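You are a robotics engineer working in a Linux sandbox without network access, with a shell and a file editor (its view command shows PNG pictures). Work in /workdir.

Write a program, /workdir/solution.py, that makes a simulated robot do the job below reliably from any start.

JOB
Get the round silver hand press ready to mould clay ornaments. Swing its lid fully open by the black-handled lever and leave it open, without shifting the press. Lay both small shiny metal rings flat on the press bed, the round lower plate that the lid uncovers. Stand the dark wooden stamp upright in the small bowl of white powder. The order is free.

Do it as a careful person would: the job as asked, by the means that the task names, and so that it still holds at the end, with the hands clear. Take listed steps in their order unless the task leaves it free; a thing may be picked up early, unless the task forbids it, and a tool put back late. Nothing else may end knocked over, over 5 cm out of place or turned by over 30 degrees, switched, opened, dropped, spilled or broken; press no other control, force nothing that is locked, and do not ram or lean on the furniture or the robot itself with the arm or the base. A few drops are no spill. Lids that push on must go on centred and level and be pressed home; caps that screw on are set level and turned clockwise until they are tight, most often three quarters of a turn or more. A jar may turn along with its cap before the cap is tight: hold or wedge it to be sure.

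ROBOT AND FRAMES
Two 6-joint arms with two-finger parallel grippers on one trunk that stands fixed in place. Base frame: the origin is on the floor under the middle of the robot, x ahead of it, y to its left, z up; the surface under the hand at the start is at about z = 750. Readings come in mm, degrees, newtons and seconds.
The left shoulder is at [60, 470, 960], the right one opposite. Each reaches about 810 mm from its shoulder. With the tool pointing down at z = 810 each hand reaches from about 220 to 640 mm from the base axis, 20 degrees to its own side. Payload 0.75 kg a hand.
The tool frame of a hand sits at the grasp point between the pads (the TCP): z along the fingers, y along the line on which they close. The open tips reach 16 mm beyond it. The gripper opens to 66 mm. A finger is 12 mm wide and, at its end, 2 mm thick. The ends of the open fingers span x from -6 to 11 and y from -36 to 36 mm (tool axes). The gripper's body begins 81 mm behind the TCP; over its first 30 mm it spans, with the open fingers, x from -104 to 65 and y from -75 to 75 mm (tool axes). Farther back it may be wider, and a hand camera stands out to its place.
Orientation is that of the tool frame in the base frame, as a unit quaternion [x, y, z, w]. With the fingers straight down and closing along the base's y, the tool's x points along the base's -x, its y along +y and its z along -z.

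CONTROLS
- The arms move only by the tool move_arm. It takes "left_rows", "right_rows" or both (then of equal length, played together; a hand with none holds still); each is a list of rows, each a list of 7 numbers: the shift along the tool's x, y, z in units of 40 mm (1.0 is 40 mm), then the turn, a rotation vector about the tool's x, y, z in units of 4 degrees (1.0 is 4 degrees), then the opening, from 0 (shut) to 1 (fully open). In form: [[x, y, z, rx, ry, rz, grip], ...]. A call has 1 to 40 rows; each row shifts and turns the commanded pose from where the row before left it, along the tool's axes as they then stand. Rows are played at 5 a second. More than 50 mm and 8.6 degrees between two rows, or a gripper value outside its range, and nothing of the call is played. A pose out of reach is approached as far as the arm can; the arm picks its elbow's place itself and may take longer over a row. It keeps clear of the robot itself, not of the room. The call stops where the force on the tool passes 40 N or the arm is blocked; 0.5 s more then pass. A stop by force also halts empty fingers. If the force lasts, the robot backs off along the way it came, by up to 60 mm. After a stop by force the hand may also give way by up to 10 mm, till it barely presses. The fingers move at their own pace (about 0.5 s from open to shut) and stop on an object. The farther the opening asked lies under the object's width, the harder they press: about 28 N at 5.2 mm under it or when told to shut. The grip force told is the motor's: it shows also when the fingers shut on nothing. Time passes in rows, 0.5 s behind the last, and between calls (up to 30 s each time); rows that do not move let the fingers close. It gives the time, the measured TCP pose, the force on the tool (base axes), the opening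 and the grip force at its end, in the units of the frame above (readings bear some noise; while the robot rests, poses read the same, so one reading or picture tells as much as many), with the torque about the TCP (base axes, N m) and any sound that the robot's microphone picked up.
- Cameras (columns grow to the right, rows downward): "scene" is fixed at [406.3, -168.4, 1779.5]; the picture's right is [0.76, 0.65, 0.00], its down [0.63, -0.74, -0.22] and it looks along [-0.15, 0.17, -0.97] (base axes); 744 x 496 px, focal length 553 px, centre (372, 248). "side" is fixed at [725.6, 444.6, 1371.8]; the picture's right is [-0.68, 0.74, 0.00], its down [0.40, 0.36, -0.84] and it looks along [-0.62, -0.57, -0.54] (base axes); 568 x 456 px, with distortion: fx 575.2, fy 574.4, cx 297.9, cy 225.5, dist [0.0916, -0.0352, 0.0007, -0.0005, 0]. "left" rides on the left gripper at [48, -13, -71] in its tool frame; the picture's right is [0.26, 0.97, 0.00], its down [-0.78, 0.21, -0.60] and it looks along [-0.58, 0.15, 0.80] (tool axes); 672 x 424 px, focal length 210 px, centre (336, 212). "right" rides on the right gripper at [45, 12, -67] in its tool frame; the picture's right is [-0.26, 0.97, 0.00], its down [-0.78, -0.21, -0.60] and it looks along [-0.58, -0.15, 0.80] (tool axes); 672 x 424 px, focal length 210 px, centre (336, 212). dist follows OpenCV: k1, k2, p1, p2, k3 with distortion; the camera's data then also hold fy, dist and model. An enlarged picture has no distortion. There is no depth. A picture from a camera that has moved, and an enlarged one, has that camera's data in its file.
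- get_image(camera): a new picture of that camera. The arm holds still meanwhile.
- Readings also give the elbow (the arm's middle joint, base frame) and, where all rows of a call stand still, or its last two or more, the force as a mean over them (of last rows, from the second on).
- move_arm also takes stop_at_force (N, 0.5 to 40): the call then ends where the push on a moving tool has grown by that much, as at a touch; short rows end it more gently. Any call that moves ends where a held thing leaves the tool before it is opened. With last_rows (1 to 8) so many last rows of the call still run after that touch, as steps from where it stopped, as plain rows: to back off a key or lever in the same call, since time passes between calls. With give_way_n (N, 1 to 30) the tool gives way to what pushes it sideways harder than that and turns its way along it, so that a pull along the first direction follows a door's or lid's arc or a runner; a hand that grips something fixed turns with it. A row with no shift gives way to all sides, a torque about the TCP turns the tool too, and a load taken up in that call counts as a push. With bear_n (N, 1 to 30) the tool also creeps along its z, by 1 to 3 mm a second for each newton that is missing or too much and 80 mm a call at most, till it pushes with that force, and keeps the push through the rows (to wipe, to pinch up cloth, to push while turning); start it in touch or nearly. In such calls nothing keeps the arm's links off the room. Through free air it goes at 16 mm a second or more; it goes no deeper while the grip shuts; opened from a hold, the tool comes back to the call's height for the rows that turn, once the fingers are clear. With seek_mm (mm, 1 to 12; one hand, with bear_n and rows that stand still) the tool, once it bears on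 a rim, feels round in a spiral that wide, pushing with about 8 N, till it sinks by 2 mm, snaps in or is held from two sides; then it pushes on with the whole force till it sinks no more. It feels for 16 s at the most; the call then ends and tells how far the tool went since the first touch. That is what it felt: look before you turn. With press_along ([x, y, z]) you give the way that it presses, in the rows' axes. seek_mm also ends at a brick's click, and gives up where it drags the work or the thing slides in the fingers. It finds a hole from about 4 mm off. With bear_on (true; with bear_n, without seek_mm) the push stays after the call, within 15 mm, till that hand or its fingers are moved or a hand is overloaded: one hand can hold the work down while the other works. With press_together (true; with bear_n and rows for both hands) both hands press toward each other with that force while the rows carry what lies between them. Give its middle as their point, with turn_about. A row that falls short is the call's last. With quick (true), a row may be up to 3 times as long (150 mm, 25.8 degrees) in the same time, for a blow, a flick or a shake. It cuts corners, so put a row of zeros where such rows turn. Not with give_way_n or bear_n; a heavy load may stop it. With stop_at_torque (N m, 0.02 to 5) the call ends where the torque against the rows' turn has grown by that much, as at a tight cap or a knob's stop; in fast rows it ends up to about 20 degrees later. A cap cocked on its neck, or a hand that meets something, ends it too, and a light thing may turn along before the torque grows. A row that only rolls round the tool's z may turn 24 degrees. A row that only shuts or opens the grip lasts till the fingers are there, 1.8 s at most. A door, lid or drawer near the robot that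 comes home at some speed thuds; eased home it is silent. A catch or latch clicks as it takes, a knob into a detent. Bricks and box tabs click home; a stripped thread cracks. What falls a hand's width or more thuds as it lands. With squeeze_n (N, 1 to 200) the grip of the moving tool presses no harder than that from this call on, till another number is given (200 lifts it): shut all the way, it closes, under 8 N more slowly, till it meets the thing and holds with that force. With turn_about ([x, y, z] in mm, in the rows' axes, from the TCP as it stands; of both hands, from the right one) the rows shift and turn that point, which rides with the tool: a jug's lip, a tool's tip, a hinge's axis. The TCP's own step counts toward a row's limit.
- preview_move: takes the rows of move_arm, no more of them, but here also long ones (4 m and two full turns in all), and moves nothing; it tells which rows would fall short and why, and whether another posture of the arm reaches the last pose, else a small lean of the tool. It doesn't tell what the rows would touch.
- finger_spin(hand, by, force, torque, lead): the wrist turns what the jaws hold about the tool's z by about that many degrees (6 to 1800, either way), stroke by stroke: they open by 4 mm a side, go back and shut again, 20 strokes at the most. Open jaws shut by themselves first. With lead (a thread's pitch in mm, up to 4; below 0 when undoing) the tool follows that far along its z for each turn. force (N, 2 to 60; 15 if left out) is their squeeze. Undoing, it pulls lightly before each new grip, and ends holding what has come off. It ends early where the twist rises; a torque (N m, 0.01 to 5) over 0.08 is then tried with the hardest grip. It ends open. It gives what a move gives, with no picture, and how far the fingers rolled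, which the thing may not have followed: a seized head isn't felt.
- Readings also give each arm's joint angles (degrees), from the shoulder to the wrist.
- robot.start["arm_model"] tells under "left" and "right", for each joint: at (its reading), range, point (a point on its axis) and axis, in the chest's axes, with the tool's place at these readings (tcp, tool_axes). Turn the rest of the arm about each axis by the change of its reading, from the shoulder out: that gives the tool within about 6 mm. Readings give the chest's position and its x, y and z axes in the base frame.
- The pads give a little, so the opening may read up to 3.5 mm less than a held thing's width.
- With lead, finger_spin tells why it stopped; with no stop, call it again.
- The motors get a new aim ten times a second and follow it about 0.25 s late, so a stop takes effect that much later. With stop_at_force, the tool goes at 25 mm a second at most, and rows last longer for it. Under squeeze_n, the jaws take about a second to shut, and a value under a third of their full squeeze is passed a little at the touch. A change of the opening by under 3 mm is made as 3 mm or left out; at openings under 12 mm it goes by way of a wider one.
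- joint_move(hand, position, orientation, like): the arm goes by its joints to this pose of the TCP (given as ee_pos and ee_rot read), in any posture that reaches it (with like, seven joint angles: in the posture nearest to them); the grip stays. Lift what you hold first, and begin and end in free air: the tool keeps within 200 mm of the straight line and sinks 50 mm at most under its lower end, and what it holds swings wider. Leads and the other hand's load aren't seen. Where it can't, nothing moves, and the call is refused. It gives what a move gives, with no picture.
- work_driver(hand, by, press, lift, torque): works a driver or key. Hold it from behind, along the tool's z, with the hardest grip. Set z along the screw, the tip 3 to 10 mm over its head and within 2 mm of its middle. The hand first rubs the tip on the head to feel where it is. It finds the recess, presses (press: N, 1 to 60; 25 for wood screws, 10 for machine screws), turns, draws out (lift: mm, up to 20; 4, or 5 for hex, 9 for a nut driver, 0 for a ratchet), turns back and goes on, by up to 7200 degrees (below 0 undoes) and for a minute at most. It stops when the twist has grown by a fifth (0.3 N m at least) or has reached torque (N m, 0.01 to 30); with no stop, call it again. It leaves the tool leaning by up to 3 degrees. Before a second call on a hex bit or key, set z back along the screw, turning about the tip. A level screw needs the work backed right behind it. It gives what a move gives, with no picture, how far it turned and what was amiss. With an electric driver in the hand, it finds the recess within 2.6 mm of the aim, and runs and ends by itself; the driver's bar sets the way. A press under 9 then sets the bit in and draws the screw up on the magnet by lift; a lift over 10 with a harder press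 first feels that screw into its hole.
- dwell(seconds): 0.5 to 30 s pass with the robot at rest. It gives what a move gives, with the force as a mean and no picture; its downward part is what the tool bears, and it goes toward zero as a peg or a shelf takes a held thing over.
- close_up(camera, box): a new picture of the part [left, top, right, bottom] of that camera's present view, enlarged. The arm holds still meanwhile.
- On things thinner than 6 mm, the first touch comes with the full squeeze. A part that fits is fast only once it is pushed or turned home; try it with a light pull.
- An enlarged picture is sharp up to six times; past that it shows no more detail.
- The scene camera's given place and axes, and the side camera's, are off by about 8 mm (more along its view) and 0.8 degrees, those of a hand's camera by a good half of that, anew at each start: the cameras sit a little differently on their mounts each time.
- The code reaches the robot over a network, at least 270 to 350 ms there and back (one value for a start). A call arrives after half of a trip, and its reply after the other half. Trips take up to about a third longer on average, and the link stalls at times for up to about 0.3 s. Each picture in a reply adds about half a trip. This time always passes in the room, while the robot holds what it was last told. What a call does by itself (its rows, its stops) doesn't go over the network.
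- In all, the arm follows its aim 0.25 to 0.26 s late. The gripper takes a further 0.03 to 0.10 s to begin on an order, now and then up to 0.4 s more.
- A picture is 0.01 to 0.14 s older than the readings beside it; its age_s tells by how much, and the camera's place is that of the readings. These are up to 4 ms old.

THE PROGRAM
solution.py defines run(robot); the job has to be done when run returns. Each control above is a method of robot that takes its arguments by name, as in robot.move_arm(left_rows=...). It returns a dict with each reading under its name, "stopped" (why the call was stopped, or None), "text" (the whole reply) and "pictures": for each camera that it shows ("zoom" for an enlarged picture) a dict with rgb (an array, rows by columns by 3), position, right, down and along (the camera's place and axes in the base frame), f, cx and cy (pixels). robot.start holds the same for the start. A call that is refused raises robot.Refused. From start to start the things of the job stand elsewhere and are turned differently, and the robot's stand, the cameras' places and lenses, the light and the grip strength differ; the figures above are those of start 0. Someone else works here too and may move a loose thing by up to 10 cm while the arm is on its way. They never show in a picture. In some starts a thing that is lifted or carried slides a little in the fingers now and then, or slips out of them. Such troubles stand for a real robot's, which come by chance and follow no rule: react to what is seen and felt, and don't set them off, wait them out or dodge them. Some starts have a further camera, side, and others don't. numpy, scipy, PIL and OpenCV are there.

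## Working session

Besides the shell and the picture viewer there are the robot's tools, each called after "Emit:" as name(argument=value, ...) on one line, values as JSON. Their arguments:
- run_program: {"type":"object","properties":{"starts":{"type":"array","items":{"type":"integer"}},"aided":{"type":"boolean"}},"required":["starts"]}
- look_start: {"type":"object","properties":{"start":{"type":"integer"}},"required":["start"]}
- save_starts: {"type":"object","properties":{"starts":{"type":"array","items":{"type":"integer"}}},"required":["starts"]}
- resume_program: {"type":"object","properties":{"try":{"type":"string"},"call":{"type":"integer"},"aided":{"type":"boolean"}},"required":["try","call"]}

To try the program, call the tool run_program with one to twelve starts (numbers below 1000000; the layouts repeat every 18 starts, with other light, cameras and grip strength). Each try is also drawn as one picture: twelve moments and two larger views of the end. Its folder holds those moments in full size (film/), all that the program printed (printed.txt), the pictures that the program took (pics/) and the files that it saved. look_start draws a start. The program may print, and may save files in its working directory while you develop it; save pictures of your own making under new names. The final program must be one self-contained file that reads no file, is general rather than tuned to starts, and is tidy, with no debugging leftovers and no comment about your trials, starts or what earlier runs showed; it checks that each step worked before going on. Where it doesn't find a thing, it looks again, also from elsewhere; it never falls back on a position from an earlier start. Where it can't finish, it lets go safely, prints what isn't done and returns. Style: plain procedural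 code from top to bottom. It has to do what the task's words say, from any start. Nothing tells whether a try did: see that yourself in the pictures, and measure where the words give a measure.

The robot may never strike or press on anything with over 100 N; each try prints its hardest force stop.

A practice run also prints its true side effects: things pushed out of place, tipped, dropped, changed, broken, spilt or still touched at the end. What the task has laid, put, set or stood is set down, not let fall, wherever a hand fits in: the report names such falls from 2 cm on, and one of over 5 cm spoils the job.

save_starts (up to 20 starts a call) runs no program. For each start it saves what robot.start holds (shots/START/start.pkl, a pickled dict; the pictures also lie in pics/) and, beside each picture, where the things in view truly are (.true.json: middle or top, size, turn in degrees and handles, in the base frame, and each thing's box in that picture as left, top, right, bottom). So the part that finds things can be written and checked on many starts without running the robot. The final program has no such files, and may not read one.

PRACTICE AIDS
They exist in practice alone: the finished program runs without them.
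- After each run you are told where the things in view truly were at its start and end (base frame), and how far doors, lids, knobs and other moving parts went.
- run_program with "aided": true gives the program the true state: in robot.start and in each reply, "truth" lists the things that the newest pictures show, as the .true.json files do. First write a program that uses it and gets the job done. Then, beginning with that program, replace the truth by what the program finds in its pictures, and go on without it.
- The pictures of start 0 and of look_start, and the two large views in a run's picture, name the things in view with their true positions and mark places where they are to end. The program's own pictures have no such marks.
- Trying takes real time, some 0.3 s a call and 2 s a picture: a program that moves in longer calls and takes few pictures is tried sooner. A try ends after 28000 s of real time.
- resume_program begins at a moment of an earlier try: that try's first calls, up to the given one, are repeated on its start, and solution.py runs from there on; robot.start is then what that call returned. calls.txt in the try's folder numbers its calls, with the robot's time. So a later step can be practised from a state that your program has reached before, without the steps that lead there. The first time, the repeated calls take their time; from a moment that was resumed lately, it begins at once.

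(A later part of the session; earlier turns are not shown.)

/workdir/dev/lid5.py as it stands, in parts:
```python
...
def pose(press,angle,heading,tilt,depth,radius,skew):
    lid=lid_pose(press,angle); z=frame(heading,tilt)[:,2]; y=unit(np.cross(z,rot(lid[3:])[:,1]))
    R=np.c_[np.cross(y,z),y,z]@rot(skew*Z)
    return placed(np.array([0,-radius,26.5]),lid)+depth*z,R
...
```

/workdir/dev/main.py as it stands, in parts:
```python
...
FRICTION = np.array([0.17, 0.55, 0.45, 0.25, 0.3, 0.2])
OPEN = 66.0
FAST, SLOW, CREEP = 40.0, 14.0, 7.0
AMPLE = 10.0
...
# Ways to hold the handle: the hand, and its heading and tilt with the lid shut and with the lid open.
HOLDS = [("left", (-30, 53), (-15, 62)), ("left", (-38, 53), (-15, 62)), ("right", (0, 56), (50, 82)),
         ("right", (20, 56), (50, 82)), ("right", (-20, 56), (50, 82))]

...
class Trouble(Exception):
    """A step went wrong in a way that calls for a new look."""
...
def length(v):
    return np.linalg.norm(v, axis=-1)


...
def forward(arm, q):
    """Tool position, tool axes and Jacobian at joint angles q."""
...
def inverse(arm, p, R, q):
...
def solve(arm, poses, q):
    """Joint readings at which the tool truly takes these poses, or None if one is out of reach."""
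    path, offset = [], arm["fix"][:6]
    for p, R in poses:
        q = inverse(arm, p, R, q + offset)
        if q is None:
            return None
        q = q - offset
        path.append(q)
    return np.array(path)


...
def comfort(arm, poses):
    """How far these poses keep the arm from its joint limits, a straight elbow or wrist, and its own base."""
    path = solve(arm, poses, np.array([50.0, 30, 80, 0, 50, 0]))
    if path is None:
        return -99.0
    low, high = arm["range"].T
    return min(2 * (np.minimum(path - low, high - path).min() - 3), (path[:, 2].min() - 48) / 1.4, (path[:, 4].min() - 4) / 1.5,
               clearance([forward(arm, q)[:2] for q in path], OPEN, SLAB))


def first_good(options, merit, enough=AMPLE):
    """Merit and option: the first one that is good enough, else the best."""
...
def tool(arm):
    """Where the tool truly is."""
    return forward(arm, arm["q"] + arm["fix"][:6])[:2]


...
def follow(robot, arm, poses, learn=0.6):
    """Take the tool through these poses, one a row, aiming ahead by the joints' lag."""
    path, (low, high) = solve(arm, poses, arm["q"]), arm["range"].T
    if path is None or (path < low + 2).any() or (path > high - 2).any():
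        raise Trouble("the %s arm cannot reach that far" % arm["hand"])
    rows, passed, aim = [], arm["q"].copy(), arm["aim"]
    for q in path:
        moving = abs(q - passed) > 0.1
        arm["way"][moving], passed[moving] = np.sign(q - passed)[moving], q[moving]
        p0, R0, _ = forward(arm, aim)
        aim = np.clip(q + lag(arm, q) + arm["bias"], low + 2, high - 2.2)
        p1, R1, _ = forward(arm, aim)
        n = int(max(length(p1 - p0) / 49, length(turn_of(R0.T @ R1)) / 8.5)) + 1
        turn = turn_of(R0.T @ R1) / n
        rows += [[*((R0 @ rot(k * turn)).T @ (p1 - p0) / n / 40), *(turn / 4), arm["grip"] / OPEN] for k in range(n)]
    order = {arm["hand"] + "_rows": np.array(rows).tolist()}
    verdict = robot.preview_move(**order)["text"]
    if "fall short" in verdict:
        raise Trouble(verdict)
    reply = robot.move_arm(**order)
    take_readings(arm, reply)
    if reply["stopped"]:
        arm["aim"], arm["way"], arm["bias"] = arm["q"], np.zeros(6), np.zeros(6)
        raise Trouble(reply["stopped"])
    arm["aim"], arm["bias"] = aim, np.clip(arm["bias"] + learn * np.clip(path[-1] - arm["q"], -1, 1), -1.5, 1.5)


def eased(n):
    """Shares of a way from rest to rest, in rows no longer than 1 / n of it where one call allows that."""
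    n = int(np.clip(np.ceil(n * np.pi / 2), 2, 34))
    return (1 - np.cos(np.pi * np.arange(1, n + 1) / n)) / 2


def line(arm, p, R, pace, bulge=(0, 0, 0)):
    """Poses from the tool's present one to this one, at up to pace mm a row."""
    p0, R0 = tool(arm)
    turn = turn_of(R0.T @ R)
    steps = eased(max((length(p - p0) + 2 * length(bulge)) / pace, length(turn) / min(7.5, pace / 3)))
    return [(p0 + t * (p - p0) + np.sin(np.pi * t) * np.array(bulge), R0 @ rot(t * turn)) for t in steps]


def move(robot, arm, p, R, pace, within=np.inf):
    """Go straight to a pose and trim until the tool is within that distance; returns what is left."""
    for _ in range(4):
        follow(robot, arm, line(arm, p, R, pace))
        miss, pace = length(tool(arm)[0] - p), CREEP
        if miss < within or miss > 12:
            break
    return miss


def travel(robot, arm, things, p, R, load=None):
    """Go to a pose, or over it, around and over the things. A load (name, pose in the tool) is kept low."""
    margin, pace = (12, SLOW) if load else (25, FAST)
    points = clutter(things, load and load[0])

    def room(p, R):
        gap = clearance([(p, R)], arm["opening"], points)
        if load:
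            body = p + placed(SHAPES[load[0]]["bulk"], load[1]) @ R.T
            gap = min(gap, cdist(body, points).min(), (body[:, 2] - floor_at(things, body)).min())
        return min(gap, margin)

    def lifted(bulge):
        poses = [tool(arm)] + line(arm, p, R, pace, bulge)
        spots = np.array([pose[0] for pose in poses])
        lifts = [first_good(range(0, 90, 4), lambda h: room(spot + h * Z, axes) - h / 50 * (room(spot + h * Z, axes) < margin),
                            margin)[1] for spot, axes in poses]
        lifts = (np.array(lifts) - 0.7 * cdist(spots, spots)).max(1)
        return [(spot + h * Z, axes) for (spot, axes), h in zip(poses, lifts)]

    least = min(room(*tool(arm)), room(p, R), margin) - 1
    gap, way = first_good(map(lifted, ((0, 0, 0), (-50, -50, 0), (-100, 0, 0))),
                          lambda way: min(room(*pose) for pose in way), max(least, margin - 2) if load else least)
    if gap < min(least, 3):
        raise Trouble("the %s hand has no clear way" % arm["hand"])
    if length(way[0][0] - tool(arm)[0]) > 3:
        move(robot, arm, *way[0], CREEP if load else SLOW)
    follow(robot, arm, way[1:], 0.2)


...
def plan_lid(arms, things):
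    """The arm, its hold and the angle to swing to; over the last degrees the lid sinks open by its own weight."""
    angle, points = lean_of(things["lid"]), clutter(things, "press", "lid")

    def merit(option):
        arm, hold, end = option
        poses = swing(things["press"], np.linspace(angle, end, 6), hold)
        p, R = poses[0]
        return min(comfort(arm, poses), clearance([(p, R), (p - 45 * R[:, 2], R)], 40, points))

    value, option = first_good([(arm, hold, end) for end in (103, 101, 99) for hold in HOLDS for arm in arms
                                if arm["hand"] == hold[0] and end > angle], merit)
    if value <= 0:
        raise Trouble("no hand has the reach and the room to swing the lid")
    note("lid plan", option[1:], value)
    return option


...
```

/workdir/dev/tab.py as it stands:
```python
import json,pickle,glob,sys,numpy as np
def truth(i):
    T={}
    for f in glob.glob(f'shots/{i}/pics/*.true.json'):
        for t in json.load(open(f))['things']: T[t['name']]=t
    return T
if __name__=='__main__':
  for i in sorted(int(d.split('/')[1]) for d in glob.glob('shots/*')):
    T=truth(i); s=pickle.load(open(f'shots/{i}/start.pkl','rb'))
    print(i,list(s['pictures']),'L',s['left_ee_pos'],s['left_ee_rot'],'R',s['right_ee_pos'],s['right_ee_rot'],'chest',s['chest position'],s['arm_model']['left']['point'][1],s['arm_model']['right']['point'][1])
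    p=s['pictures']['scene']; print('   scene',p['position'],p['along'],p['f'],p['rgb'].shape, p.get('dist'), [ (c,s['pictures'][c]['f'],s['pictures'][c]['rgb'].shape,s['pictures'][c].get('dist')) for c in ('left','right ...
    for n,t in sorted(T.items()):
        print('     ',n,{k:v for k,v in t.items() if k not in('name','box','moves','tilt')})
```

```bash
cd /workdir && python - <<'E'
s=open('dev/main.py').read()
def rep(a,b,n=1):
    global s
    assert s.count(a)==n,(s.count(a),a)
    s=s.replace(a,b)
rep('''HOLDS = [("left", (-30, 53), (-15, 62)), ("left", (-38, 53), (-15, 62)), ("right", (0, 56), (50, 82)),
         ("right", (20, 56), (50, 82)), ("right", (-20, 56), (50, 82))]''','''HOLDS = [("right", (0, 56), (50, 82)), ("right", (20, 56), (50, 82)), ("right", (-20, 56), (50, 82)),
         ("left", (-30, 53), (-15, 62)), ("left", (-38, 53), (-15, 62))]''')
rep('''if arm["hand"] == hold[0] and end > angle], merit)''','''if arm["hand"] == hold[0] and end > angle], merit, 7.5)''')
rep('''OPEN = 66.0
''','''EASY_POSTURE = np.array([50.0, 30, 80, 0, 50, 0])
OPEN = 66.0
''')
rep('''    """Joint readings at which the tool truly takes these poses, or None if one is out of reach."""
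    path, offset = [], arm["fix"][:6]
    for p, R in poses:
        q = inverse(arm, p, R, q + offset)
        if q is None:
            return None
''','''    """Joint readings, going on from q, at which the tool truly takes these poses; None if one is out of reach."""
    path, offset, (low, high) = [], arm["fix"][:6], arm["range"].T
    for p, R in poses:
        q = inverse(arm, p, R, q + offset)
        if q is None or (q - offset < low + 2).any() or (q - offset > high - 2).any():
            return None
''')
rep('np.array([50.0, 30, 80, 0, 50, 0]))\n    if path is None','EASY_POSTURE)\n    if path is None')
rep('''    if path is None or (path < low + 2).any() or (path > high - 2).any():
''','''    if path is None:
''')
rep('''def move(robot, arm, p, R, pace, within''','''def sweep(arm, p, R, pace):
    """Poses to this one on which all joints turn evenly, which also unwinds the wrist."""
    goal = solve(arm, [(p, R)], EASY_POSTURE)
    if goal is None:
        return line(arm, p, R, pace)
    turns = goal[0] - arm["q"]
    steps = eased(max(length(p - tool(arm)[0]), 4 * abs(turns).max()) / pace)
    return [forward(arm, arm["q"] + arm["fix"][:6] + t * turns)[:2] for t in steps]


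def move(robot, arm, p, R, pace, within''')
a=s.index('    def lifted(bulge):'); b=s.index('    if length(way[0][0] - tool(arm)[0]) > 3:')
s=s[:a]+'''    def lifted(poses):
        poses = [tool(arm)] + poses
        spots = np.array([pose[0] for pose in poses])
        lifts = [first_good(range(0, 90, 4), lambda h: room(spot + h * Z, axes) - h / 50 * (room(spot + h * Z, axes) < margin),
                            margin)[1] for spot, axes in poses]
        lifts = (np.array(lifts) - 0.7 * cdist(spots, spots)).max(1)
        return [(spot + h * Z, axes) for (spot, axes), h in zip(poses, lifts)]

    def merit(way):
        if solve(arm, way, arm["q"]) is None:
            return -99
        rise = max(spot[2] for spot, _ in way) - max(way[0][0][2], p[2])
        return min(room(*pose) for pose in way) - (max(rise - 20, 0) / 20 if load else 0)

    ways = [line(arm, p, R, pace, bulge) for bulge in ((0, 0, 0), (-50, -50, 0), (-100, 0, 0))]
    ways.insert(3 if load else 1, sweep(arm, p, R, pace))
    least = min(room(*tool(arm)), room(p, R), margin) - 1
    value, way = first_good(map(lifted, ways), merit, margin - 2 if load else least)
    if value < min(least, 3):
        raise Trouble("the %s hand has no clear way" % arm["hand"])
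'''+s[b:]
open('dev/main.py','w').write(s)
E
cd dev; (python dry.py 0 1 2 3 4 5 6 7 8 > d1.txt 2>&1 & python dry.py 9 10 11 12 13 14 15 16 17 > d2.txt 2>&1; wait); cat d1.txt d2.txt | grep -v stamp | sed 's/ cpu.*;//' | cut -c1-150
```

```text
0
  lid         plan (('left', (-30, 53), (-15, 62)), 103) 16 || e 72 j2 53 dq 19 c 13 z 0 rows 192 survey c 99 dq 11 
  large ring  plan left 10 -130 12 |  put [437.  40. 771.] -49 10 || e 62 j2 52 dq 10 c 13 z 807 rows 199 survey c 99 dq 11 
  small ring  plan left 10 -102 12 |  put [375.  40. 771.] -29 10 || e 80 j2 41 dq 8 c 12 z 808 rows 199 survey c 99 dq 11 
1
  lid         plan (('left', (-30, 53), (-15, 62)), 103) 13 || e 87 j2 45 dq 20 c 13 z 0 rows 193 survey c 99 dq 11 
  large ring  plan left 10 -144 12 |  put [437.  90. 771.] -45 10 || e 79 j2 41 dq 9 c 13 z 808 rows 207 survey c 99 dq 11 
  small ring  plan right 10 151 22 |  put [379.  59. 771.] 59 10 || e 65 j2 50 dq 18 c 12 z 808 rows 143 survey c 99 dq 11 
2
  lid         plan (('left', (-30, 53), (-15, 62)), 103) 13 || e 87 j2 45 dq 20 c 13 z 0 rows 193 survey c 99 dq 11 
  large ring  plan left 10 -129 12 |  put [437.  90. 771.] -45 10 || e 74 j2 46 dq 9 c 11 z 808 rows 199 survey c 99 dq 11 
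  small ring  plan left 10 -146 12 |  put [375.  90. 771.] -25 10 || e 92 j2 36 dq 8 c 13 z 808 rows 207 survey c 99 dq 11 
3
  lid         plan (('right', (0, 56), (50, 82)), 99) 8 || e 60 j2 48 dq 7 c 13 z 0 rows 139 survey c 99 dq 11 
  large ring  plan right 10 13 22 |  put [479. -29. 771.] 46 10 || e 69 j2 49 dq 10 c 20 z 808 rows 123 survey c 49 dq 11 
  small ring  plan right 10 63 22 |  put [416. -10. 771.] 27 10 || e 75 j2 45 dq 8 c 12 z 808 rows 110 survey c 28 dq 11 
4
  lid         plan (('left', (-30, 53), (-15, 62)), 103) 16 || e 72 j2 53 dq 19 c 13 z 0 rows 192 survey c 99 dq 11 
  large ring  plan right 10 123 22 |  put [429.  21. 771.] 53 10 || e 66 j2 50 dq 24 c 15 z 808 rows 130 survey c 99 dq 11 
  small ring  plan left 10 -65 12 |  put [385.  65. 771.] -26 10 || e 82 j2 39 dq 8 c 13 z 807 rows 194 survey c 28 dq 11 
5
  lid         plan (('right', (0, 56), (50, 82)), 103) 11 || e 66 j2 46 dq 5 c 13 z 0 rows 141 survey c 99 dq 11 
  large ring  plan right 10 82 12 |  put [429. -29. 771.] 50 10 || e 68 j2 48 dq 17 c 14 z 807 rows 121 survey c 43 dq 11 
  small ring  plan left 8 -25 2 |  put [379.  21. 771.] -55 10 || e 58 j2 50 dq 9 c 9 z 807 rows 209 survey c 28 dq 11 
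6
  lid         plan (('left', (-30, 53), (-15, 62)), 103) 11 || e 63 j2 57 dq 20 c 13 z 0 rows 192 survey c 99 dq 11 
  large ring  plan right 10 7 30 |  put [479.  21. 771.] 50 10 || e 64 j2 52 dq 11 c 40 z 808 rows 131 survey c 99 dq 11 
  small ring  plan left 10 -61 12 |  put [435.  65. 771.] -22 10 || e 70 j2 44 dq 8 c 14 z 807 rows 192 survey c 28 dq 11 
7
  lid         plan (('right', (0, 56), (50, 82)), 103) 11 || e 66 j2 46 dq 5 c 13 z 0 rows 141 survey c 99 dq 11 
  large ring  plan right 10 139 22 |  put [437. -10. 771.] 51 10 || e 74 j2 46 dq 24 c 12 z 811 rows 140 survey c 43 dq 11 
  small ring  plan right 10 61 12 |  put [375. -10. 771.] 31 10 || e 73 j2 45 dq 11 c 14 z 808 rows 112 survey c 28 dq 11 
8
  lid         plan (('left', (-30, 53), (-15, 62)), 103) 13 || e 87 j2 45 dq 20 c 13 z 0 rows 193 survey c 99 dq 11 
  large ring  plan left 10 -68 12 |  put [437.  90. 771.] -45 10 || e 68 j2 50 dq 9 c 24 z 808 rows 195 survey c 99 dq 11 
  small ring  plan left 10 -99 12 |  put [375.  90. 771.] -25 10 || e 92 j2 35 dq 8 c 12 z 808 rows 189 survey c 99 dq 11 
9
  lid         plan (('right', (0, 56), (50, 82)), 103) 11 || e 66 j2 46 dq 5 c 13 z 0 rows 141 survey c 99 dq 11 
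  large ring  plan right 8 139 22 |  put [437. -10. 771.] 51 10 || e 74 j2 46 dq 24 c 7 z 811 rows 141 survey c 43 dq 11 
  small ring  plan right 10 61 12 |  put [375. -10. 771.] 31 10 || e 73 j2 45 dq 11 c 14 z 807 rows 114 survey c 28 dq 11 
10
  lid         plan (('left', (-30, 53), (-15, 62)), 103) 10 || e 79 j2 49 dq 23 c 13 z 0 rows 193 survey c 99 dq 11 
  large ring  plan right 7 13 30 |  put [433.  63. 771.] 55 7 || e 62 j2 53 dq 10 c 12 z 807 rows 129 survey c 99 dq 11 
  small ring  plan left 10 -63 12 |  put [485. 115. 771.] 10 10 || e 66 j2 47 dq 9 c 13 z 832 rows 201 survey c 28 dq 11 
11
  lid         plan (('left', (-30, 53), (-15, 62)), 103) 16 || e 72 j2 53 dq 19 c 13 z 0 rows 192 survey c 99 dq 11 
  large ring  plan right 10 100 22 |  put [429.  21. 771.] 53 10 || e 66 j2 50 dq 24 c 30 z 808 rows 124 survey c 99 dq 11 
  small ring  plan left 10 -149 22 |  put [366.  40. 771.] -55 10 || e 84 j2 43 dq 8 c 13 z 808 rows 214 survey c 28 dq 11 
12
  lid         plan (('left', (-30, 53), (-15, 62)), 103) 11 || e 63 j2 57 dq 20 c 13 z 0 rows 192 survey c 99 dq 11 
  large ring  plan left 10 -65 12 |  put [479.  59. 771.] -44 10 || e 62 j2 50 dq 7 c 14 z 808 rows 197 survey c 99 dq 11 
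  small ring  plan left 10 -57 12 |  put [416.  40. 771.] -0 10 || e 66 j2 48 dq 9 c 15 z 808 rows 182 survey c 99 dq 11 
13
  lid         plan (('right', (0, 56), (50, 82)), 103) 11 || e 66 j2 46 dq 5 c 13 z 0 rows 141 survey c 99 dq 11 
  large ring  plan right 10 95 12 |  put [429. -29. 771.] 50 10 || e 68 j2 48 dq 20 c 14 z 808 rows 129 survey c 43 dq 11 
  small ring  plan left 10 -146 12 |  put [385.  15. 771.] -29 10 || e 68 j2 46 dq 9 c 11 z 807 rows 222 survey c 28 dq 11 
14
  lid         plan (('left', (-30, 53), (-15, 62)), 103) 10 || e 79 j2 49 dq 23 c 13 z 0 rows 193 survey c 99 dq 11 
  large ring  plan left 10 -64 12 |  put [487.  90. 771.] -42 10 || e 68 j2 47 dq 8 c 25 z 808 rows 201 survey c 99 dq 11 
  small ring  plan left 10 -55 12 |  put [425.  90. 771.] -21 10 || e 82 j2 40 dq 7 c 18 z 808 rows 176 survey c 99 dq 11 
15
  lid         plan (('left', (-30, 53), (-15, 62)), 103) 16 || e 72 j2 53 dq 19 c 13 z 0 rows 192 survey c 99 dq 11 
  large ring  plan right 10 80 22 |  put [429.  21. 771.] 53 10 || e 66 j2 50 dq 21 c 20 z 807 rows 120 survey c 99 dq 11 
  small ring  plan left 10 -128 12 |  put [385.  65. 771.] -26 10 || e 80 j2 43 dq 8 c 13 z 808 rows 217 survey c 28 dq 11 
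16
  lid         plan (('right', (0, 56), (50, 82)), 103) 11 || e 66 j2 46 dq 5 c 13 z 0 rows 141 survey c 99 dq 11 
  large ring  plan right 10 83 12 |  put [429. -29. 771.] 50 10 || e 68 j2 48 dq 15 c 12 z 807 rows 122 survey c 43 dq 11 
  small ring  plan right 10 150 12 |  put [366. -10. 771.] 6 10 || e 69 j2 48 dq 16 c 18 z 808 rows 146 survey c 28 dq 11 
17
  lid         plan (('right', (0, 56), (50, 82)), 99) 8 || e 60 j2 48 dq 7 c 13 z 0 rows 139 survey c 99 dq 11 
  large ring  plan right 10 -2 22 |  put [479. -29. 771.] 46 10 || e 69 j2 49 dq 9 c 12 z 820 rows 136 survey c 49 dq 11 
  small ring  plan right 10 65 22 |  put [416. -10. 771.] 27 10 || e 65 j2 52 dq 10 c 12 z 820 rows 121 survey c 28 dq 11 
```

```bash
cd /workdir && cat dev/main.py dev/hook.py > solution.py
```

```text
(no output)
```

Emit:
run_program(starts=[3,5,6,13], aided=true)

```text
start 3: the program ran to its end; ended at 363 s after 262 calls; force stops 0; side effects: none; picture: runs/011_start3/film.png
truly, at the start (base frame, mm): press lid middle [460.0, -22.0, 786.0], turned to -0.0 degrees (shut 0.0, open 105.0); small ring form middle [305.0, 2.0, 762.0], turned -110.0 degrees; press bed top [460.0, -10.0, 771.0], turned 0.0 degrees; middle ring form middle [318.0, -125.0, 762.0], turned -6.0 degrees; flower clay stamp middle [289.0, -231.0, 773.0], turned 66.0 degrees; chalk bowl top [395.0, -379.0, 754.0], turned 74.0 degrees; chalk powder bowl middle [395.0, -379.0, 768.0], turned 74.0 degrees; hand press middle [460.0, -38.0, 771.0], turned 0.0 degrees
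truly, at the end (base frame, mm): press lid middle [459.0, 115.0, 887.0], turned to 105.0 degrees (shut 0.0, open 105.0); small ring form middle [413.0, -13.0, 783.0], turned -170.0 degrees; press bed top [461.0, -10.0, 771.0], turned 1.0 degrees; middle ring form middle [478.0, -34.0, 783.0], turned 28.0 degrees; flower clay stamp middle [394.0, -376.0, 785.0], turned 36.0 degrees; chalk bowl top [395.0, -379.0, 754.0], turned 74.0 degrees; chalk powder bowl middle [395.0, -379.0, 768.0], turned 74.0 degrees; hand press middle [462.0, -38.0, 771.0], turned 1.0 degrees; wheel head middle [680.0, -525.0, 815.0], turned to 0.0 degrees (shut 0.0, open 360.0); right table drawer middle [470.0, -510.0, 646.0], slid to 0.0 (shut 0.0, open 320.0)
truly, parts that move: press lid turns from 0 (shut) to 105 (open) degrees: -0 at the start, -0 to 105 on the way, 105 at the end; wheel head turns from 0 (shut) to 360 (open) degrees: 0 at the start, 0 to 0 on the way, 0 at the end; right table drawer slides from 0 (shut) to 320 (open) mm: 0 at the start, 0 to 0 on the way, 0 at the end; left table drawer slides from 0 (shut) to 320 (open) mm: 0 at the start, 0 to 0 on the way, 0 at the end
nnot reach that far
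On the way: right hand would fall short: row 6, 7, 9 (row 6: the arm would meet the other arm; short by 23.0 mm and 6.0 de
On the way: right hand would fall short: row 5, 6, 7, 8, 9 (row 5: the arm would meet the other arm; short by 8.0 mm and 2
On the way: right hand would fall short: row 5, 6, 7, 8, 9 (row 5: the arm would meet the other arm; short by 10.0 mm and 
On the way: right hand would fall short: row 5, 6, 7, 8, 9 (row 5: the arm would meet the other arm; short by 12.0 mm and 
On the way: right hand would fall short: row 6, 7, 8, 9 (row 6: the arm would meet the other arm; short by 20.0 mm and 5.0
On the way: right hand would fall short: row 5, 6, 7, 8, 9 (row 5: the arm would meet the other arm; short by 7.0 mm and 2
On the way: right hand would fall short: row 5, 6, 7, 8, 9 (row 5: the arm would meet the other arm; short by 11.0 mm and 
On the way: right hand would fall short: row 5, 6, 7, 8, 9 (row 5: the arm would meet the other arm; short by 12.0 mm and 
On the way: right hand would fall short: row 5, 6, 7, 8 (row 5: the arm would meet the other arm; short by 5.0 mm and 1.0 
On the way: right hand would fall short: row 5, 6, 7, 8, 9 (row 5: the arm would meet the other arm; short by 8.0 mm and 2
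On the way: right hand would fall short: row 5, 6, 7, 8, 9 (row 5: the arm would meet the other arm; short by 11.0 mm and 
On the way: right hand would fall short: row 5, 6, 7, 8, 9 (row 5: the arm would meet the other arm; short by 14.0 mm and 
On the way: right hand would fall short: row 5, 6, 7, 8, 9 (row 5: the arm would meet the other arm; short by 5.0 mm and 1
On the way: right hand would fall short: row 5, 6, 7, 8, 9 (row 5: the arm would meet the other arm; short by 7.0 mm and 2
On the way: right hand would fall short: row 5, 6, 7, 8, 9 (row 5: the arm would meet the other arm; short by 10.0 mm and 
On the way: right hand would fall short: row 5, 6, 7, 8, 9 (row 5: the arm would meet the other arm; short by 14.0 mm and 
On the way: right hand would fall short: row 6, 7, 8 (row 6: the arm would meet the other arm; short by 23.0 mm and 6.0 de
On the way: right hand would fall short: row 5, 6, 7, 8, 9 (row 5: the arm would meet the other arm; short by 7.0 mm and 2
On the way: right hand would fall short: row 5, 6, 7, 8, 9 (row 5: the arm would meet the other arm; short by 11.0 mm and 
On the way: right hand would fall short: row 5, 6, 7, 8, 9 (row 5: the arm would meet the other arm; short by 15.0 mm and 
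The press is ready.

start 5: the program ran to its end; ended at 865 s after 449 calls; force stops 0; side effects: none; picture: runs/011_start5/film.png
truly, at the start (base frame, mm): press lid middle [410.0, -22.0, 786.0], turned to -0.0 degrees (shut 0.0, open 105.0); small ring form middle [236.0, 92.0, 762.0], turned -172.0 degrees; press bed top [410.0, -10.0, 771.0], turned 0.0 degrees; middle ring form middle [262.0, -83.0, 762.0], turned -156.0 degrees; flower clay stamp middle [265.0, -317.0, 773.0], turned -154.0 degrees; chalk bowl top [385.0, -392.0, 754.0], turned -88.0 degrees; string lights lead middle [378.0, 635.0, 1170.0]; socket switch middle [300.0, 633.0, 1022.0], turned to 8.0 degrees (shut -8.0, open 8.0); chalk powder bowl middle [385.0, -392.0, 768.0], turned -88.0 degrees; small steel bowl middle [618.0, 398.0, 768.0], turned -90.0 degrees; tall vase middle [759.0, 538.0, 963.0], turned -90.0 degrees; hand press middle [410.0, -38.0, 771.0], turned 0.0 degrees
truly, at the end (base frame, mm): press lid middle [409.0, 115.0, 887.0], turned to 105.0 degrees (shut 0.0, open 105.0); small ring form middle [372.0, 15.0, 783.0], turned 159.0 degrees; press bed top [411.0, -10.0, 771.0], turned 1.0 degrees; middle ring form middle [436.0, -10.0, 783.0], turned 118.0 degrees; flower clay stamp middle [383.0, -392.0, 785.0], turned -136.0 degrees; chalk bowl top [385.0, -392.0, 754.0], turned -88.0 degrees; socket switch middle [300.0, 633.0, 1022.0], turned to 8.0 degrees (shut -8.0, open 8.0); chalk powder bowl middle [385.0, -392.0, 768.0], turned -88.0 degrees; wheel head middle [630.0, -525.0, 815.0], turned to 0.0 degrees (shut 0.0, open 360.0); banding wheel middle [630.0, -525.0, 773.0], turned -90.0 degrees; small steel bowl middle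 [618.0, 398.0, 768.0], turned -90.0 degrees
truly, parts that move: press lid turns from 0 (shut) to 105 (open) degrees: -0 at the start, -0 to 105 on the way, 105 at the end; socket switch turns from -8 (shut) to 8 (open) degrees: 8 at the start, 8 to 8 on the way, 8 at the end; wheel head turns from 0 (shut) to 360 (open) degrees: 0 at the start, 0 to 0 on the way, 0 at the end; left table drawer slides from 0 (shut) to 320 (open) mm: 0 at the start, 0 to 0 on the way, 0 at the end; right table drawer slides from 0 (shut) to 320 (open) mm: 0 at the start, 0 to 0 on the way, 0 at the end
large ring: the large ring is no longer where it was
small ring: the small ring is no longer where it was
large ring: no hand has the reach and the room to move the large ring
small ring: no hand has the reach and the room to move the small ring
large ring: the large ring is no longer where it was
small ring: no hand has the reach and the room to move the small ring
small ring: the small ring is no longer where it was
large ring: the large ring is no longer where it was
Not done: large ring, small ring

start 6: the program ran to its end; ended at 1394 s after 596 calls; force stops 0; side effects: none; picture: runs/011_start6/film.png
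truly, at the start (base frame, mm): press lid middle [460.0, 28.0, 786.0], turned to -0.0 degrees (shut 0.0, open 105.0); small ring form middle [295.0, 38.0, 762.0], turned -106.0 degrees; press bed top [460.0, 40.0, 771.0], turned 0.0 degrees; middle ring form middle [331.0, -182.0, 762.0], turned -20.0 degrees; flower clay stamp middle [425.0, -249.0, 773.0], turned 94.0 degrees; chalk bowl top [385.0, -362.0, 754.0], turned -11.0 degrees; string lights plug middle [350.0, 685.0, 1110.0], turned 0.0 degrees; string lights lead middle [428.0, 685.0, 1170.0]; socket switch middle [350.0, 683.0, 1022.0], turned to 8.0 degrees (shut -8.0, open 8.0); chalk powder bowl middle [385.0, -362.0, 768.0], turned -11.0 degrees
truly, at the end (base frame, mm): press lid middle [459.0, 165.0, 887.0], turned to 105.0 degrees (shut 0.0, open 105.0); small ring form middle [413.0, 37.0, 783.0], turned -131.0 degrees; press bed top [461.0, 39.0, 771.0], turned 1.0 degrees; middle ring form middle [476.0, 21.0, 783.0], turned 23.0 degrees; flower clay stamp middle [388.0, -363.0, 784.0], turned 82.0 degrees; chalk bowl top [385.0, -362.0, 754.0], turned -11.0 degrees; chalk powder bowl middle [385.0, -362.0, 768.0], turned -11.0 degrees; wheel head middle [680.0, -475.0, 815.0], turned to 0.0 degrees (shut 0.0, open 360.0); right table drawer middle [470.0, -460.0, 646.0], slid to 0.0 (shut 0.0, open 320.0)
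truly, parts that move: press lid turns from 0 (shut) to 105 (open) degrees: -0 at the start, -0 to 105 on the way, 105 at the end; socket switch turns from -8 (shut) to 8 (open) degrees: 8 at the start, 8 to 8 on the way, 8 at the end; wheel head turns from 0 (shut) to 360 (open) degrees: 0 at the start, 0 to 0 on the way, 0 at the end; right table drawer slides from 0 (shut) to 320 (open) mm: 0 at the start, 0 to 0 on the way, 0 at the end; left table drawer slides from 0 (shut) to 320 (open) mm: 0 at the start, 0 to 0 on the way, 0 at the end
small ring: the small ring is no longer where it was
Not done: stamp

start 13: the program ran to its end; ended at 413 s after 243 calls; force stops 0; side effects: none; picture: runs/011_start13/film.png
truly, at the start (base frame, mm): press lid middle [410.0, -22.0, 786.0], turned to -0.0 degrees (shut 0.0, open 105.0); small ring form middle [246.0, 53.0, 762.0], turned -156.0 degrees; press bed top [410.0, -10.0, 771.0], turned 0.0 degrees; middle ring form middle [259.0, -188.0, 762.0], turned 58.0 degrees; flower clay stamp middle [271.0, -360.0, 773.0], turned 103.0 degrees; chalk bowl top [407.0, -394.0, 754.0], turned 35.0 degrees; string lights plug middle [300.0, 635.0, 1110.0], turned 0.0 degrees; string lights lead middle [378.0, 635.0, 1170.0]; socket switch middle [300.0, 633.0, 1022.0], turned to 8.0 degrees (shut -8.0, open 8.0)
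truly, at the end (base frame, mm): press lid middle [410.0, 115.0, 887.0], turned to 105.0 degrees (shut 0.0, open 105.0); small ring form middle [382.0, 11.0, 783.0], turned -43.0 degrees; press bed top [411.0, -10.0, 771.0], turned 0.0 degrees; middle ring form middle [427.0, -31.0, 783.0], turned 55.0 degrees; flower clay stamp middle [405.0, -391.0, 785.0], turned 129.0 degrees; chalk bowl top [407.0, -394.0, 754.0], turned 35.0 degrees; string lights plug middle [300.0, 635.0, 1110.0], turned 0.0 degrees; socket switch middle [300.0, 633.0, 1022.0], turned to 8.0 degrees (shut -8.0, open 8.0); string lights lead middle [378.0, 635.0, 1170.0]; chalk powder bowl middle [407.0, -394.0, 768.0], turned 35.0 degrees; wheel head middle [630.0, -525.0, 815.0], turned to 0.0 degrees (shut 0.0, open 360.0); banding wheel middle [630.0, -525.0, 773.0], turned -90.0 degrees; small steel bowl middle [618.0, 398.0, 768.0], turned -90.0 degrees
truly, parts that move: press lid turns from 0 (shut) to 105 (open) degrees: -0 at the start, -0 to 105 on the way, 105 at the end; socket switch turns from -8 (shut) to 8 (open) degrees: 8 at the start, 8 to 8 on the way, 8 at the end; wheel head turns from 0 (shut) to 360 (open) degrees: 0 at the start, 0 to 0 on the way, 0 at the end; left table drawer slides from 0 (shut) to 320 (open) mm: 0 at the start, 0 to 0 on the way, 0 at the end; right table drawer slides from 0 (shut) to 320 (open) mm: 0 at the start, 0 to 0 on the way, 0 at the end
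The press is ready.
```

```bash
cd /workdir; cut -c1-190 runs/011_start3/notes.txt | grep -v "would fall short" | head -90
```

```text
PRINT On the way: the left hand has no clear way
PRINT On the way: the left arm cannot reach that far
PRINT On the way: the left arm cannot reach that far
PRINT On the way: the left arm cannot reach that far
PRINT On the way: the left hand has no clear way
PRINT On the way: the left arm cannot reach that far
PRINT On the way: the left arm cannot reach that far
PRINT On the way: the left arm cannot reach that far
PRINT On the way: the left hand has no clear way
PRINT On the way: the left arm cannot reach that far
PRINT On the way: the left arm cannot reach that far
PRINT On the way: the left arm cannot reach that far
PRINT On the way: the left hand has no clear way
PRINT On the way: the left arm cannot reach that far
PRINT On the way: the left arm cannot reach that far
PRINT On the way: the left arm cannot reach that far
PRINT On the way: the left hand has no clear way
PRINT On the way: the left arm cannot reach that far
PRINT On the way: the left arm cannot reach that far
PRINT On the way: the left arm cannot reach that far
PRINT On the way: the left hand has no clear way
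PRINT On the way: the left arm cannot reach that far
PRINT On the way: the left arm cannot reach that far
PRINT On the way: the left arm cannot reach that far
PRINT On the way: the left hand has no clear way
PRINT On the way: the left arm cannot reach that far
PRINT On the way: the left arm cannot reach that far
PRINT On the way: the left arm cannot reach that far
  pic 0 right press lid -0.0; small ring form ([305.0, 2.0, 762.0], 0); press bed ([460.0, -10.0, 771.0], 0.0); middle ring form ([318.0, -125.0, 762.0], 0); flower clay stamp ([289.0, -231.
matches 22 [ 0.6  0.9  0.4 -2.7 -1.8 -1.7  4.2  2.5 -7.  -0.  -0.   0. ] [-0.   0.3 -0.3 -2.2  0.5 -2.5 -2.   1.5  4.4 -0.2  0.8  0.2]
   press [464.8 -17.4 750.    0.    0.   -0.7] 0.76
   bowl [ 395.  -382.5  750.     0.     0.     0. ] 0.89
   stamp [ 291.8 -236.1  750.     0.     0.     0. ] 0.62
   large ring [ 322.3 -129.6  750.     0.     0.     0. ] 0.58
   small ring [310.1  -3.4 750.    0.    0.    0. ] 0.54
  survey [None, 0, 1, 2, 3, 4, 5, 6] cpu 8.4
STEP lid
lid plan (('right', (-20, 56), (50, 82)), 99) 8.15
handle seen 2 0.94
at handle [ 0.9 -0.1 -0.9]
swing 15.00 [-2.4 -2.8 -8. ] 24.80
  pic 8 right press lid 11.6; press bed ([461.0, -10.0, 771.0], 0.0)
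swing 45.00 [-1.1  1.8  1. ] 24.80
  pic 9 right press lid 45.3; press bed ([461.0, -10.0, 771.0], 1.0)
swing 85.00 [0.2 0.6 2.2] 24.50
  pic 10 right press lid 84.5
swing 99.00 [-2.   0.6 -1.8] 24.50
  pic 11 right press lid 101.0
  pic 12 right press lid 105.0
   press [465.8 -19.9 750.  106.1   0.   -1.4] 0.72
   bowl [ 394.1 -382.7  750.     0.     0.     0. ] 0.90
   stamp [ 291.4 -235.3  750.     0.     0.     0. ] 0.59
   large ring [ 321.7 -131.3  750.     0.     0.     0. ] 0.54
   small ring [310.7  -3.8 750.    0.    0.    0. ] 0.58
  survey [13, 14, 15, 16, 17] cpu 5.5
STEP large ring
large ring plan right 10.00 12.34 22.00
large ring seen [0.4 0.7 0.  0.  0.  0. ] 0.60
large ring miss [ 1.4 -0.2  0.3]
large ring opening 53.90
large ring put [484.9 -39.  771. ] 45.43 10.00
  pic 19 right middle ring form ([477.0, -30.0, 796.0], 0)
large ring held [  7.8   0.   20.3   0.  202.2   0. ] [-0.8 -0.2  3.1  0.   0.1  0. ] 0.65 53.90
large ring down [-0.4 -1.2 -1.2]
  pic 20 right middle ring form ([478.0, -34.0, 785.0], 0)
  pic 21 right middle ring form ([478.0, -34.0, 783.0], 0)
   press [465.1 -19.6 750.  106.    0.   -1.4] 0.72
   bowl [ 394.2 -383.   750.     0.     0.     0. ] 0.89
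   stamp [ 291.8 -235.8  750.     0.     0.     0. ] 0.60
   large ring [481.3 -43.1 771.    0.    0.    0. ] 0.55
   small ring [309.7  -3.7 750.    0.    0.    0. ] 0.56
  survey [21, 22, 23, 24, 25] cpu 5.5
STEP small ring
small ring plan right 10.00 61.86 22.00
small ring seen [1.3 0.5 0.  0.  0.  0. ] 0.57
small ring miss [-0.6  1.1 -0.8]
small ring opening 40.60
small ring put [421.1 -19.6 771. ] 1.30 10.00
  pic 27 right small ring form ([415.0, -15.0, 797.0], 0)
small ring held [  8.4   0.   19.7   0.  202.3   0. ] [-0.3 -0.6  3.3  0.   0.9  0. ] 0.67 40.60
small ring down [-0.  -1.7  0.9]
  pic 28 right small ring form ([413.0, -14.0, 787.0], 1)
  pic 29 right small ring form ([413.0, -13.0, 783.0], 0)
   press [466.3 -19.9 750.  106.7   0.   -1.6] 0.72
   bowl [ 395.2 -383.5  750.     0.     0.     0. ] 0.91
   stamp [ 291.2 -236.   750.     0.     0.     0. ] 0.59
   large ring [481.3 -43.  771.    0.    0.    0. ] 0.54
   small ring [416.9 -21.4 771.    0.    0.    0. ] 0.57
  survey [29, 30, 31, 32, 33] cpu 5.6
STEP stamp
```

```bash
cd /workdir && cut -c1-190 runs/011_start5/notes.txt | head -85; echo =======; cut -c1-190 runs/011_start6/notes.txt | head -100
```

```text
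  pic 0 left press lid -0.0; small ring form ([236.0, 92.0, 762.0], 0); press bed ([410.0, -10.0, 771.0], 0.0); middle ring form ([262.0, -83.0, 762.0], 0); flower clay stamp ([265.0, -317.0
matches 683 [-0.6  0.1 -0.4  1.5  0.4 -1.6  4.7 -3.4 -6.7  0.   0.  -0. ] [ 2.   0.4 -0.4 -4.6 -1.3  3.3  5.1 -4.1 -3.5  0.   0.1  0.1]
   press [411.2  -9.2 750.    0.    0.    0.6] 0.78
   bowl [ 389.  -389.2  750.     0.     0.     0. ] 0.85
   stamp [ 268.9 -317.7  750.     0.     0.     0. ] 0.60
   large ring [263.9 -81.8 750.    0.    0.    0. ] 0.55
   small ring [236.8  93.3 750.    0.    0.    0. ] 0.49
  survey [None, 6, 7, 8, 9, 10, 11, 12, 13] cpu 9.6
STEP lid
lid plan (('right', (0, 56), (50, 82)), 103) 11.28
handle seen 1 0.94
at handle [ 1.5 -0.4  0.9]
swing 15.00 [-3.1 -2.9 -7.8] 25.70
  pic 15 right press lid 11.3
swing 45.00 [0.  0.8 3. ] 25.30
  pic 16 right press lid 45.1; press bed ([411.0, -10.0, 771.0], 1.0)
swing 85.00 [-0.6  0.4  1.9] 25.20
  pic 17 right press lid 84.7
swing 103.00 [-3.8  2.5  0.5] 25.00
  pic 18 right press lid 105.0
   press [411.5 -10.1 750.  103.6   0.    0.4] 0.63
   bowl [ 389.3 -388.6  750.     0.     0.     0. ] 0.81
   stamp [ 269.2 -317.8  750.     0.     0.     0. ] 0.59
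   large ring [262.3 -83.1 750.    0.    0.    0. ] 0.53
   small ring [236.6  94.6 750.    0.    0.    0. ] 0.49
  survey [20, 21, 22, 23, 24, 25] cpu 6.3
STEP large ring
large ring plan right 10.00 82.39 12.00
  pic 26 right middle ring form ([308.0, -160.0, 762.0], 0)
large ring seen [  6.1 -16.3   0.    0.    0.    0. ] 0.11
PRINT large ring: the large ring is no longer where it was
  pic 27 right middle ring form ([312.0, -167.0, 762.0], 0)
   press [412.3  -9.3 750.  104.5   0.    0.3] 0.64
   bowl [ 386.9 -387.1  750.     0.     0.     0. ] 0.84
   stamp [ 268.4 -316.9  750.     0.     0.     0. ] 0.62
   large ring [ 315.4 -166.1  750.     0.     0.     0. ] 0.48
   small ring [237.   93.7 750.    0.    0.    0. ] 0.49
  survey [27, 28, 29, 30, 31, 32] cpu 6.3
STEP small ring
small ring plan left 7.00 -24.82 2.00
small ring seen [ 1.8 -3.2  0.   0.   0.   0. ] 0.64
small ring miss [1.  0.2 0.9]
small ring opening 41.00
small ring put [387.6  15.4 771. ] -54.23 7
  pic 34 left small ring form ([384.0, 16.0, 798.0], 1)
small ring held [  1.4   0.   21.1   0.  182.3   0. ] [ 0.5 -0.4  0.1  0.   1.   0. ] 0.69 41.00
small ring down [ 0.3  0.7 -0.4]
  pic 35 left small ring form ([386.0, 17.0, 783.0], 1)
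  pic 36 right small ring form ([386.0, 17.0, 783.0], 0)
   press [412.   -9.4 750.  104.4   0.    0.2] 0.62
   bowl [ 388.4 -389.6  750.     0.     0.     0. ] 0.82
   stamp [ 269.1 -317.8  750.     0.     0.     0. ] 0.60
   large ring [ 313.7 -166.3  750.     0.     0.     0. ] 0.50
   small ring [185.9 -95.  756.   -6.4  87.2   0. ] 0.50
  survey [36, 37, 38, 39, 40, 41] cpu 12.9
STEP stamp
stamp plan right 10.00 -3.96 12.00
stamp seen [ 1.5 -0.5  0.   0.   0.   0. ] 0.63
stamp miss [ 0.1 -0.5  1.9]
stamp opening 18.00
stamp put [ 388.4 -389.6  760. ] 13.76 10.00
  pic 43 right flower clay stamp ([381.0, -387.0, 809.0], 1)
stamp held [  7.5   0.   36.3   0.  192.1   0. ] [-2.   0.3 -1.5  0.  -5.1  0. ] 0.70 18.00
bowl seen [ 2.  -3.4  0.   0.   0.   0. ] 0.62
stamp down [-0.7  1.  -1. ]
  pic 45 right flower clay stamp ([382.0, -389.0, 781.0], 5)
  pic 46 right flower clay stamp ([383.0, -391.0, 785.0], 7)
   press [411.8  -9.8 750.  104.3   0.    0. ] 0.63
   bowl [ 388.9 -389.3  750.     0.     0.     0. ] 0.71
   stamp [ 387.1 -391.6  760.     0.     0.     0. ] 0.65
   large ring [ 313.6 -166.1  750.     0.     0.     0. ] 0.49
   small ring [186.  -81.3 743.1  -2.8  88.5   0. ] 0.54
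  survey [46, 47, 48, 49, 50, 51] cpu 13.0
STEP large ring
large ring plan right 9.77 110.15 37.00
  pic 52 right flower clay stamp ([383.0, -392.0, 785.0], 7)
large ring seen [ 1.8 -0.1  0.   0.   0.   0. ] 0.51
large ring miss [ 0.5 -0.5 -0.3]
large ring opening 55.10
large ring put [438.8  -9.8 771. ] 25.53 10.00
  pic 53 right middle ring form ([437.0, -13.0, 795.0], 0)
large ring held [  8.1   0.   19.4   0.  217.    0. ] [-3.  -0.   4.6  0.  -3.2  0. ] 0.51 55.10
large ring down [2.9 2.2 8. ]
  pic 54 right small ring form ([386.0, 18.0, 784.0], 3); middle ring form ([436.0, -10.0, 793.0], 2)
  pic 55 right small ring form ([372.0, 15.0, 783.0], 0); middle ring form ([436.0, -10.0, 783.0], 0)
=======
  pic 0 left press lid -0.0; small ring form ([295.0, 38.0, 762.0], 0); press bed ([460.0, 40.0, 771.0], 0.0); middle ring form ([331.0, -182.0, 762.0], 0); flower clay stamp ([425.0, -249.0
matches 639 [ 0.1 -0.2 -0.5 -0.   0.1  0.8  4.  -0.2 -5.6 -0.3  0.2  0.1] [ 0.5  0.2 -0.2 -2.3  0.2  0.4 -5.2 -4.  -1.1  0.2 -0.4  0.2]
   press [462.4  39.  750.    0.    0.    0.2] 0.77
   bowl [ 386.7 -362.   750.     0.     0.     0. ] 0.76
   stamp [ 427.9 -251.   750.     0.     0.     0. ] 0.53
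   large ring [ 333.6 -183.1  750.     0.     0.     0. ] 0.57
   small ring [297.5  37.7 750.    0.    0.    0. ] 0.57
  survey [None, 6, 7, 8, 9, 10, 11, 12, 13] cpu 9.7
STEP lid
lid plan (('left', (-30, 53), (-15, 62)), 103) 10.04
handle seen -2 0.82
at handle [ 1.8 -1.4  4. ]
swing 17.00 [-5.9 -2.5 -5.4] 25.50
  pic 15 left press lid 13.0
swing 49.00 [-5.6 -2.7  2.9] 25.10
  pic 16 left press lid 47.2
swing 89.00 [1.1 1.8 4.7] 24.70
  pic 17 left press lid 89.7; press bed ([461.0, 39.0, 771.0], 1.0)
swing 103.00 [-0.4  0.7  0.9] 24.70
  pic 18 left press lid 105.0
   press [461.9  37.2 750.  104.2   0.    0.1] 0.70
   bowl [ 387.5 -362.5  750.     0.     0.     0. ] 0.77
   stamp [ 428.3 -250.4  750.     0.     0.     0. ] 0.51
   large ring [ 333.7 -183.4  750.     0.     0.     0. ] 0.55
   small ring [296.9  36.9 750.    0.    0.    0. ] 0.59
  survey [20, 21, 22, 23, 24, 25] cpu 6.4
STEP large ring
large ring plan right 10.00 6.30 30.00
large ring seen [-0.8 -1.1  0.   0.   0.   0. ] 0.65
large ring miss [0.8 1.3 0. ]
large ring opening 55.10
large ring put [481.   18.1 771. ] 49.21 10.00
  pic 27 right middle ring form ([476.0, 20.0, 793.0], 1)
large ring held [  8.3   0.   19.    0.  209.8   0. ] [-0.3 -0.3 -0.2  0.   0.5  0. ] 0.65 55.10
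large ring down [-2.1  1.1 -0.2]
  pic 28 right middle ring form ([476.0, 21.0, 783.0], 0)
   press [461.8  37.8 750.  104.3   0.   -0. ] 0.71
   bowl [ 386.6 -361.6  750.     0.     0.     0. ] 0.76
   stamp [ 427.6 -250.7  750.     0.     0.     0. ] 0.55
   large ring [478.2  19.  771.    0.    0.    0. ] 0.58
   small ring [297.7  38.  750.    0.    0.    0. ] 0.57
  survey [29, 30, 31, 32, 33, 34] cpu 6.4
STEP small ring
small ring plan left 10.00 -61.20 12.00
  pic 35 left small ring form ([341.0, -21.0, 762.0], 0)
small ring seen [-16.3  10.1   0.    0.    0.    0. ] 0.14
PRINT small ring: the small ring is no longer where it was
   press [462.   37.2 750.  105.4   0.   -0.3] 0.72
   bowl [ 387.1 -361.7  750.     0.     0.     0. ] 0.75
   stamp [ 428.3 -250.6  750.     0.     0.     0. ] 0.56
   large ring [477.5  19.  771.    0.    0.    0. ] 0.60
   small ring [342.7 -22.7 750.    0.    0.    0. ] 0.58
  survey [36, 37, 38, 39, 40, 41] cpu 6.3
STEP stamp
stamp plan right 10.00 30.76 12.00
stamp seen [-0.1 -0.2  0.   0.   0.   0. ] 0.60
stamp miss [ 0.9  0.8 -0. ]
stamp opening 17.90
stamp put [ 387.1 -361.7  760. ] 18.28 10.00
  pic 43 right flower clay stamp ([385.0, -360.0, 808.0], 0)
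stamp held [  9.6   0.   35.2   0.  192.4   0. ] [-0.9 -0.1 -2.8  0.  -3.8  0. ] 0.60 17.90
bowl seen [ 0.3 -2.4  0.   0.   0.   0. ] 0.32
  pic 45 right flower clay stamp ([383.0, -362.0, 857.0], 0)
bowl seen [-0.  -2.1  0.   0.   0.   0. ] 0.58
stamp put [ 387.1 -363.8  760. ] 17.96 10.00
  pic 46 right flower clay stamp ([388.0, -360.0, 804.0], 3)
stamp held [  8.7  -0.1  32.4   0.  188.6   0. ] [ 0.1 -0.4 -0.2  0.  -0.1  0. ] 0.60 17.90
stamp down [1.8 0.8 0.8]
  pic 47 right flower clay stamp ([387.0, -360.0, 781.0], 3)
  pic 48 right flower clay stamp ([387.0, -362.0, 785.0], 5)
  pic 49 right flower clay stamp ([388.0, -362.0, 785.0], 5)
   press [461.5  36.7 750.  104.8   0.    0. ] 0.72
   bowl [ 388.3 -363.9  750.     0.     0.     0. ] 0.44
   stamp [ 389.1 -365.1  762.5    2.1    4.7    0. ] 0.52
   large ring [478.5  19.  771.    0.    0.    0. ] 0.57
   small ring [343.6 -22.6 750.    0.    0.    0. ] 0.58
  survey [48, 49, 50, 51, 52, 53] cpu 14.7
   press [461.7  37.  750.  105.1   0.   -0.4] 0.70
   bowl [ 388.  -363.8  750.     0.     0.     0. ] 0.38
   stamp [ 387.7 -364.7  763.7    1.7    3.8    0. ] 0.46
   large ring [478.6  19.7 771.    0.    0.    0. ] 0.57
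   small ring [343.6 -21.8 750.    0.    0.    0. ] 0.57
  survey [48, 49, 50, 51, 52, 53, 54, 55, 56] cpu 21.5
   press [463.2  38.2 750.  105.5   0.   -1.7] 0.66
   bowl [ 388.2 -364.   750.     0.     0.     0. ] 0.33
   stamp [ 387.3 -363.4  763.9    4.3    3.8    0. ] 0.44
   large ring [478.6  19.7 771.    0.    0.    0. ] 0.57
   small ring [343.6 -21.8 750.    0.    0.    0. ] 0.60
  survey [51, 52, 53, 54, 55, 56, 57, 58, 59] cpu 22.1
STEP small ring
small ring plan left 9.66 -0.08 37.00
small ring seen [0.6 0.8 0.  0.  0.  0. ] 0.64
small ring miss [ 2.9 -0.2  0.3]
small ring opening 39.90
small ring put [417.5  36.7 771. ] -25.48 10.00
  pic 61 left small ring form ([415.0, 38.0, 801.0], 1)
small ring held [ 11.3   0.   18.4   0.  217.3   0. ] [-1.   1.3 -0.6  0.   2.2  0. ] 0.53 39.90
small ring down [-0.3 -0.6  1.3]
  pic 62 left small ring form ([413.0, 37.0, 783.0], 0)
  pic 64 right flower clay stamp ([388.0, -362.0, 785.0], 6)
```

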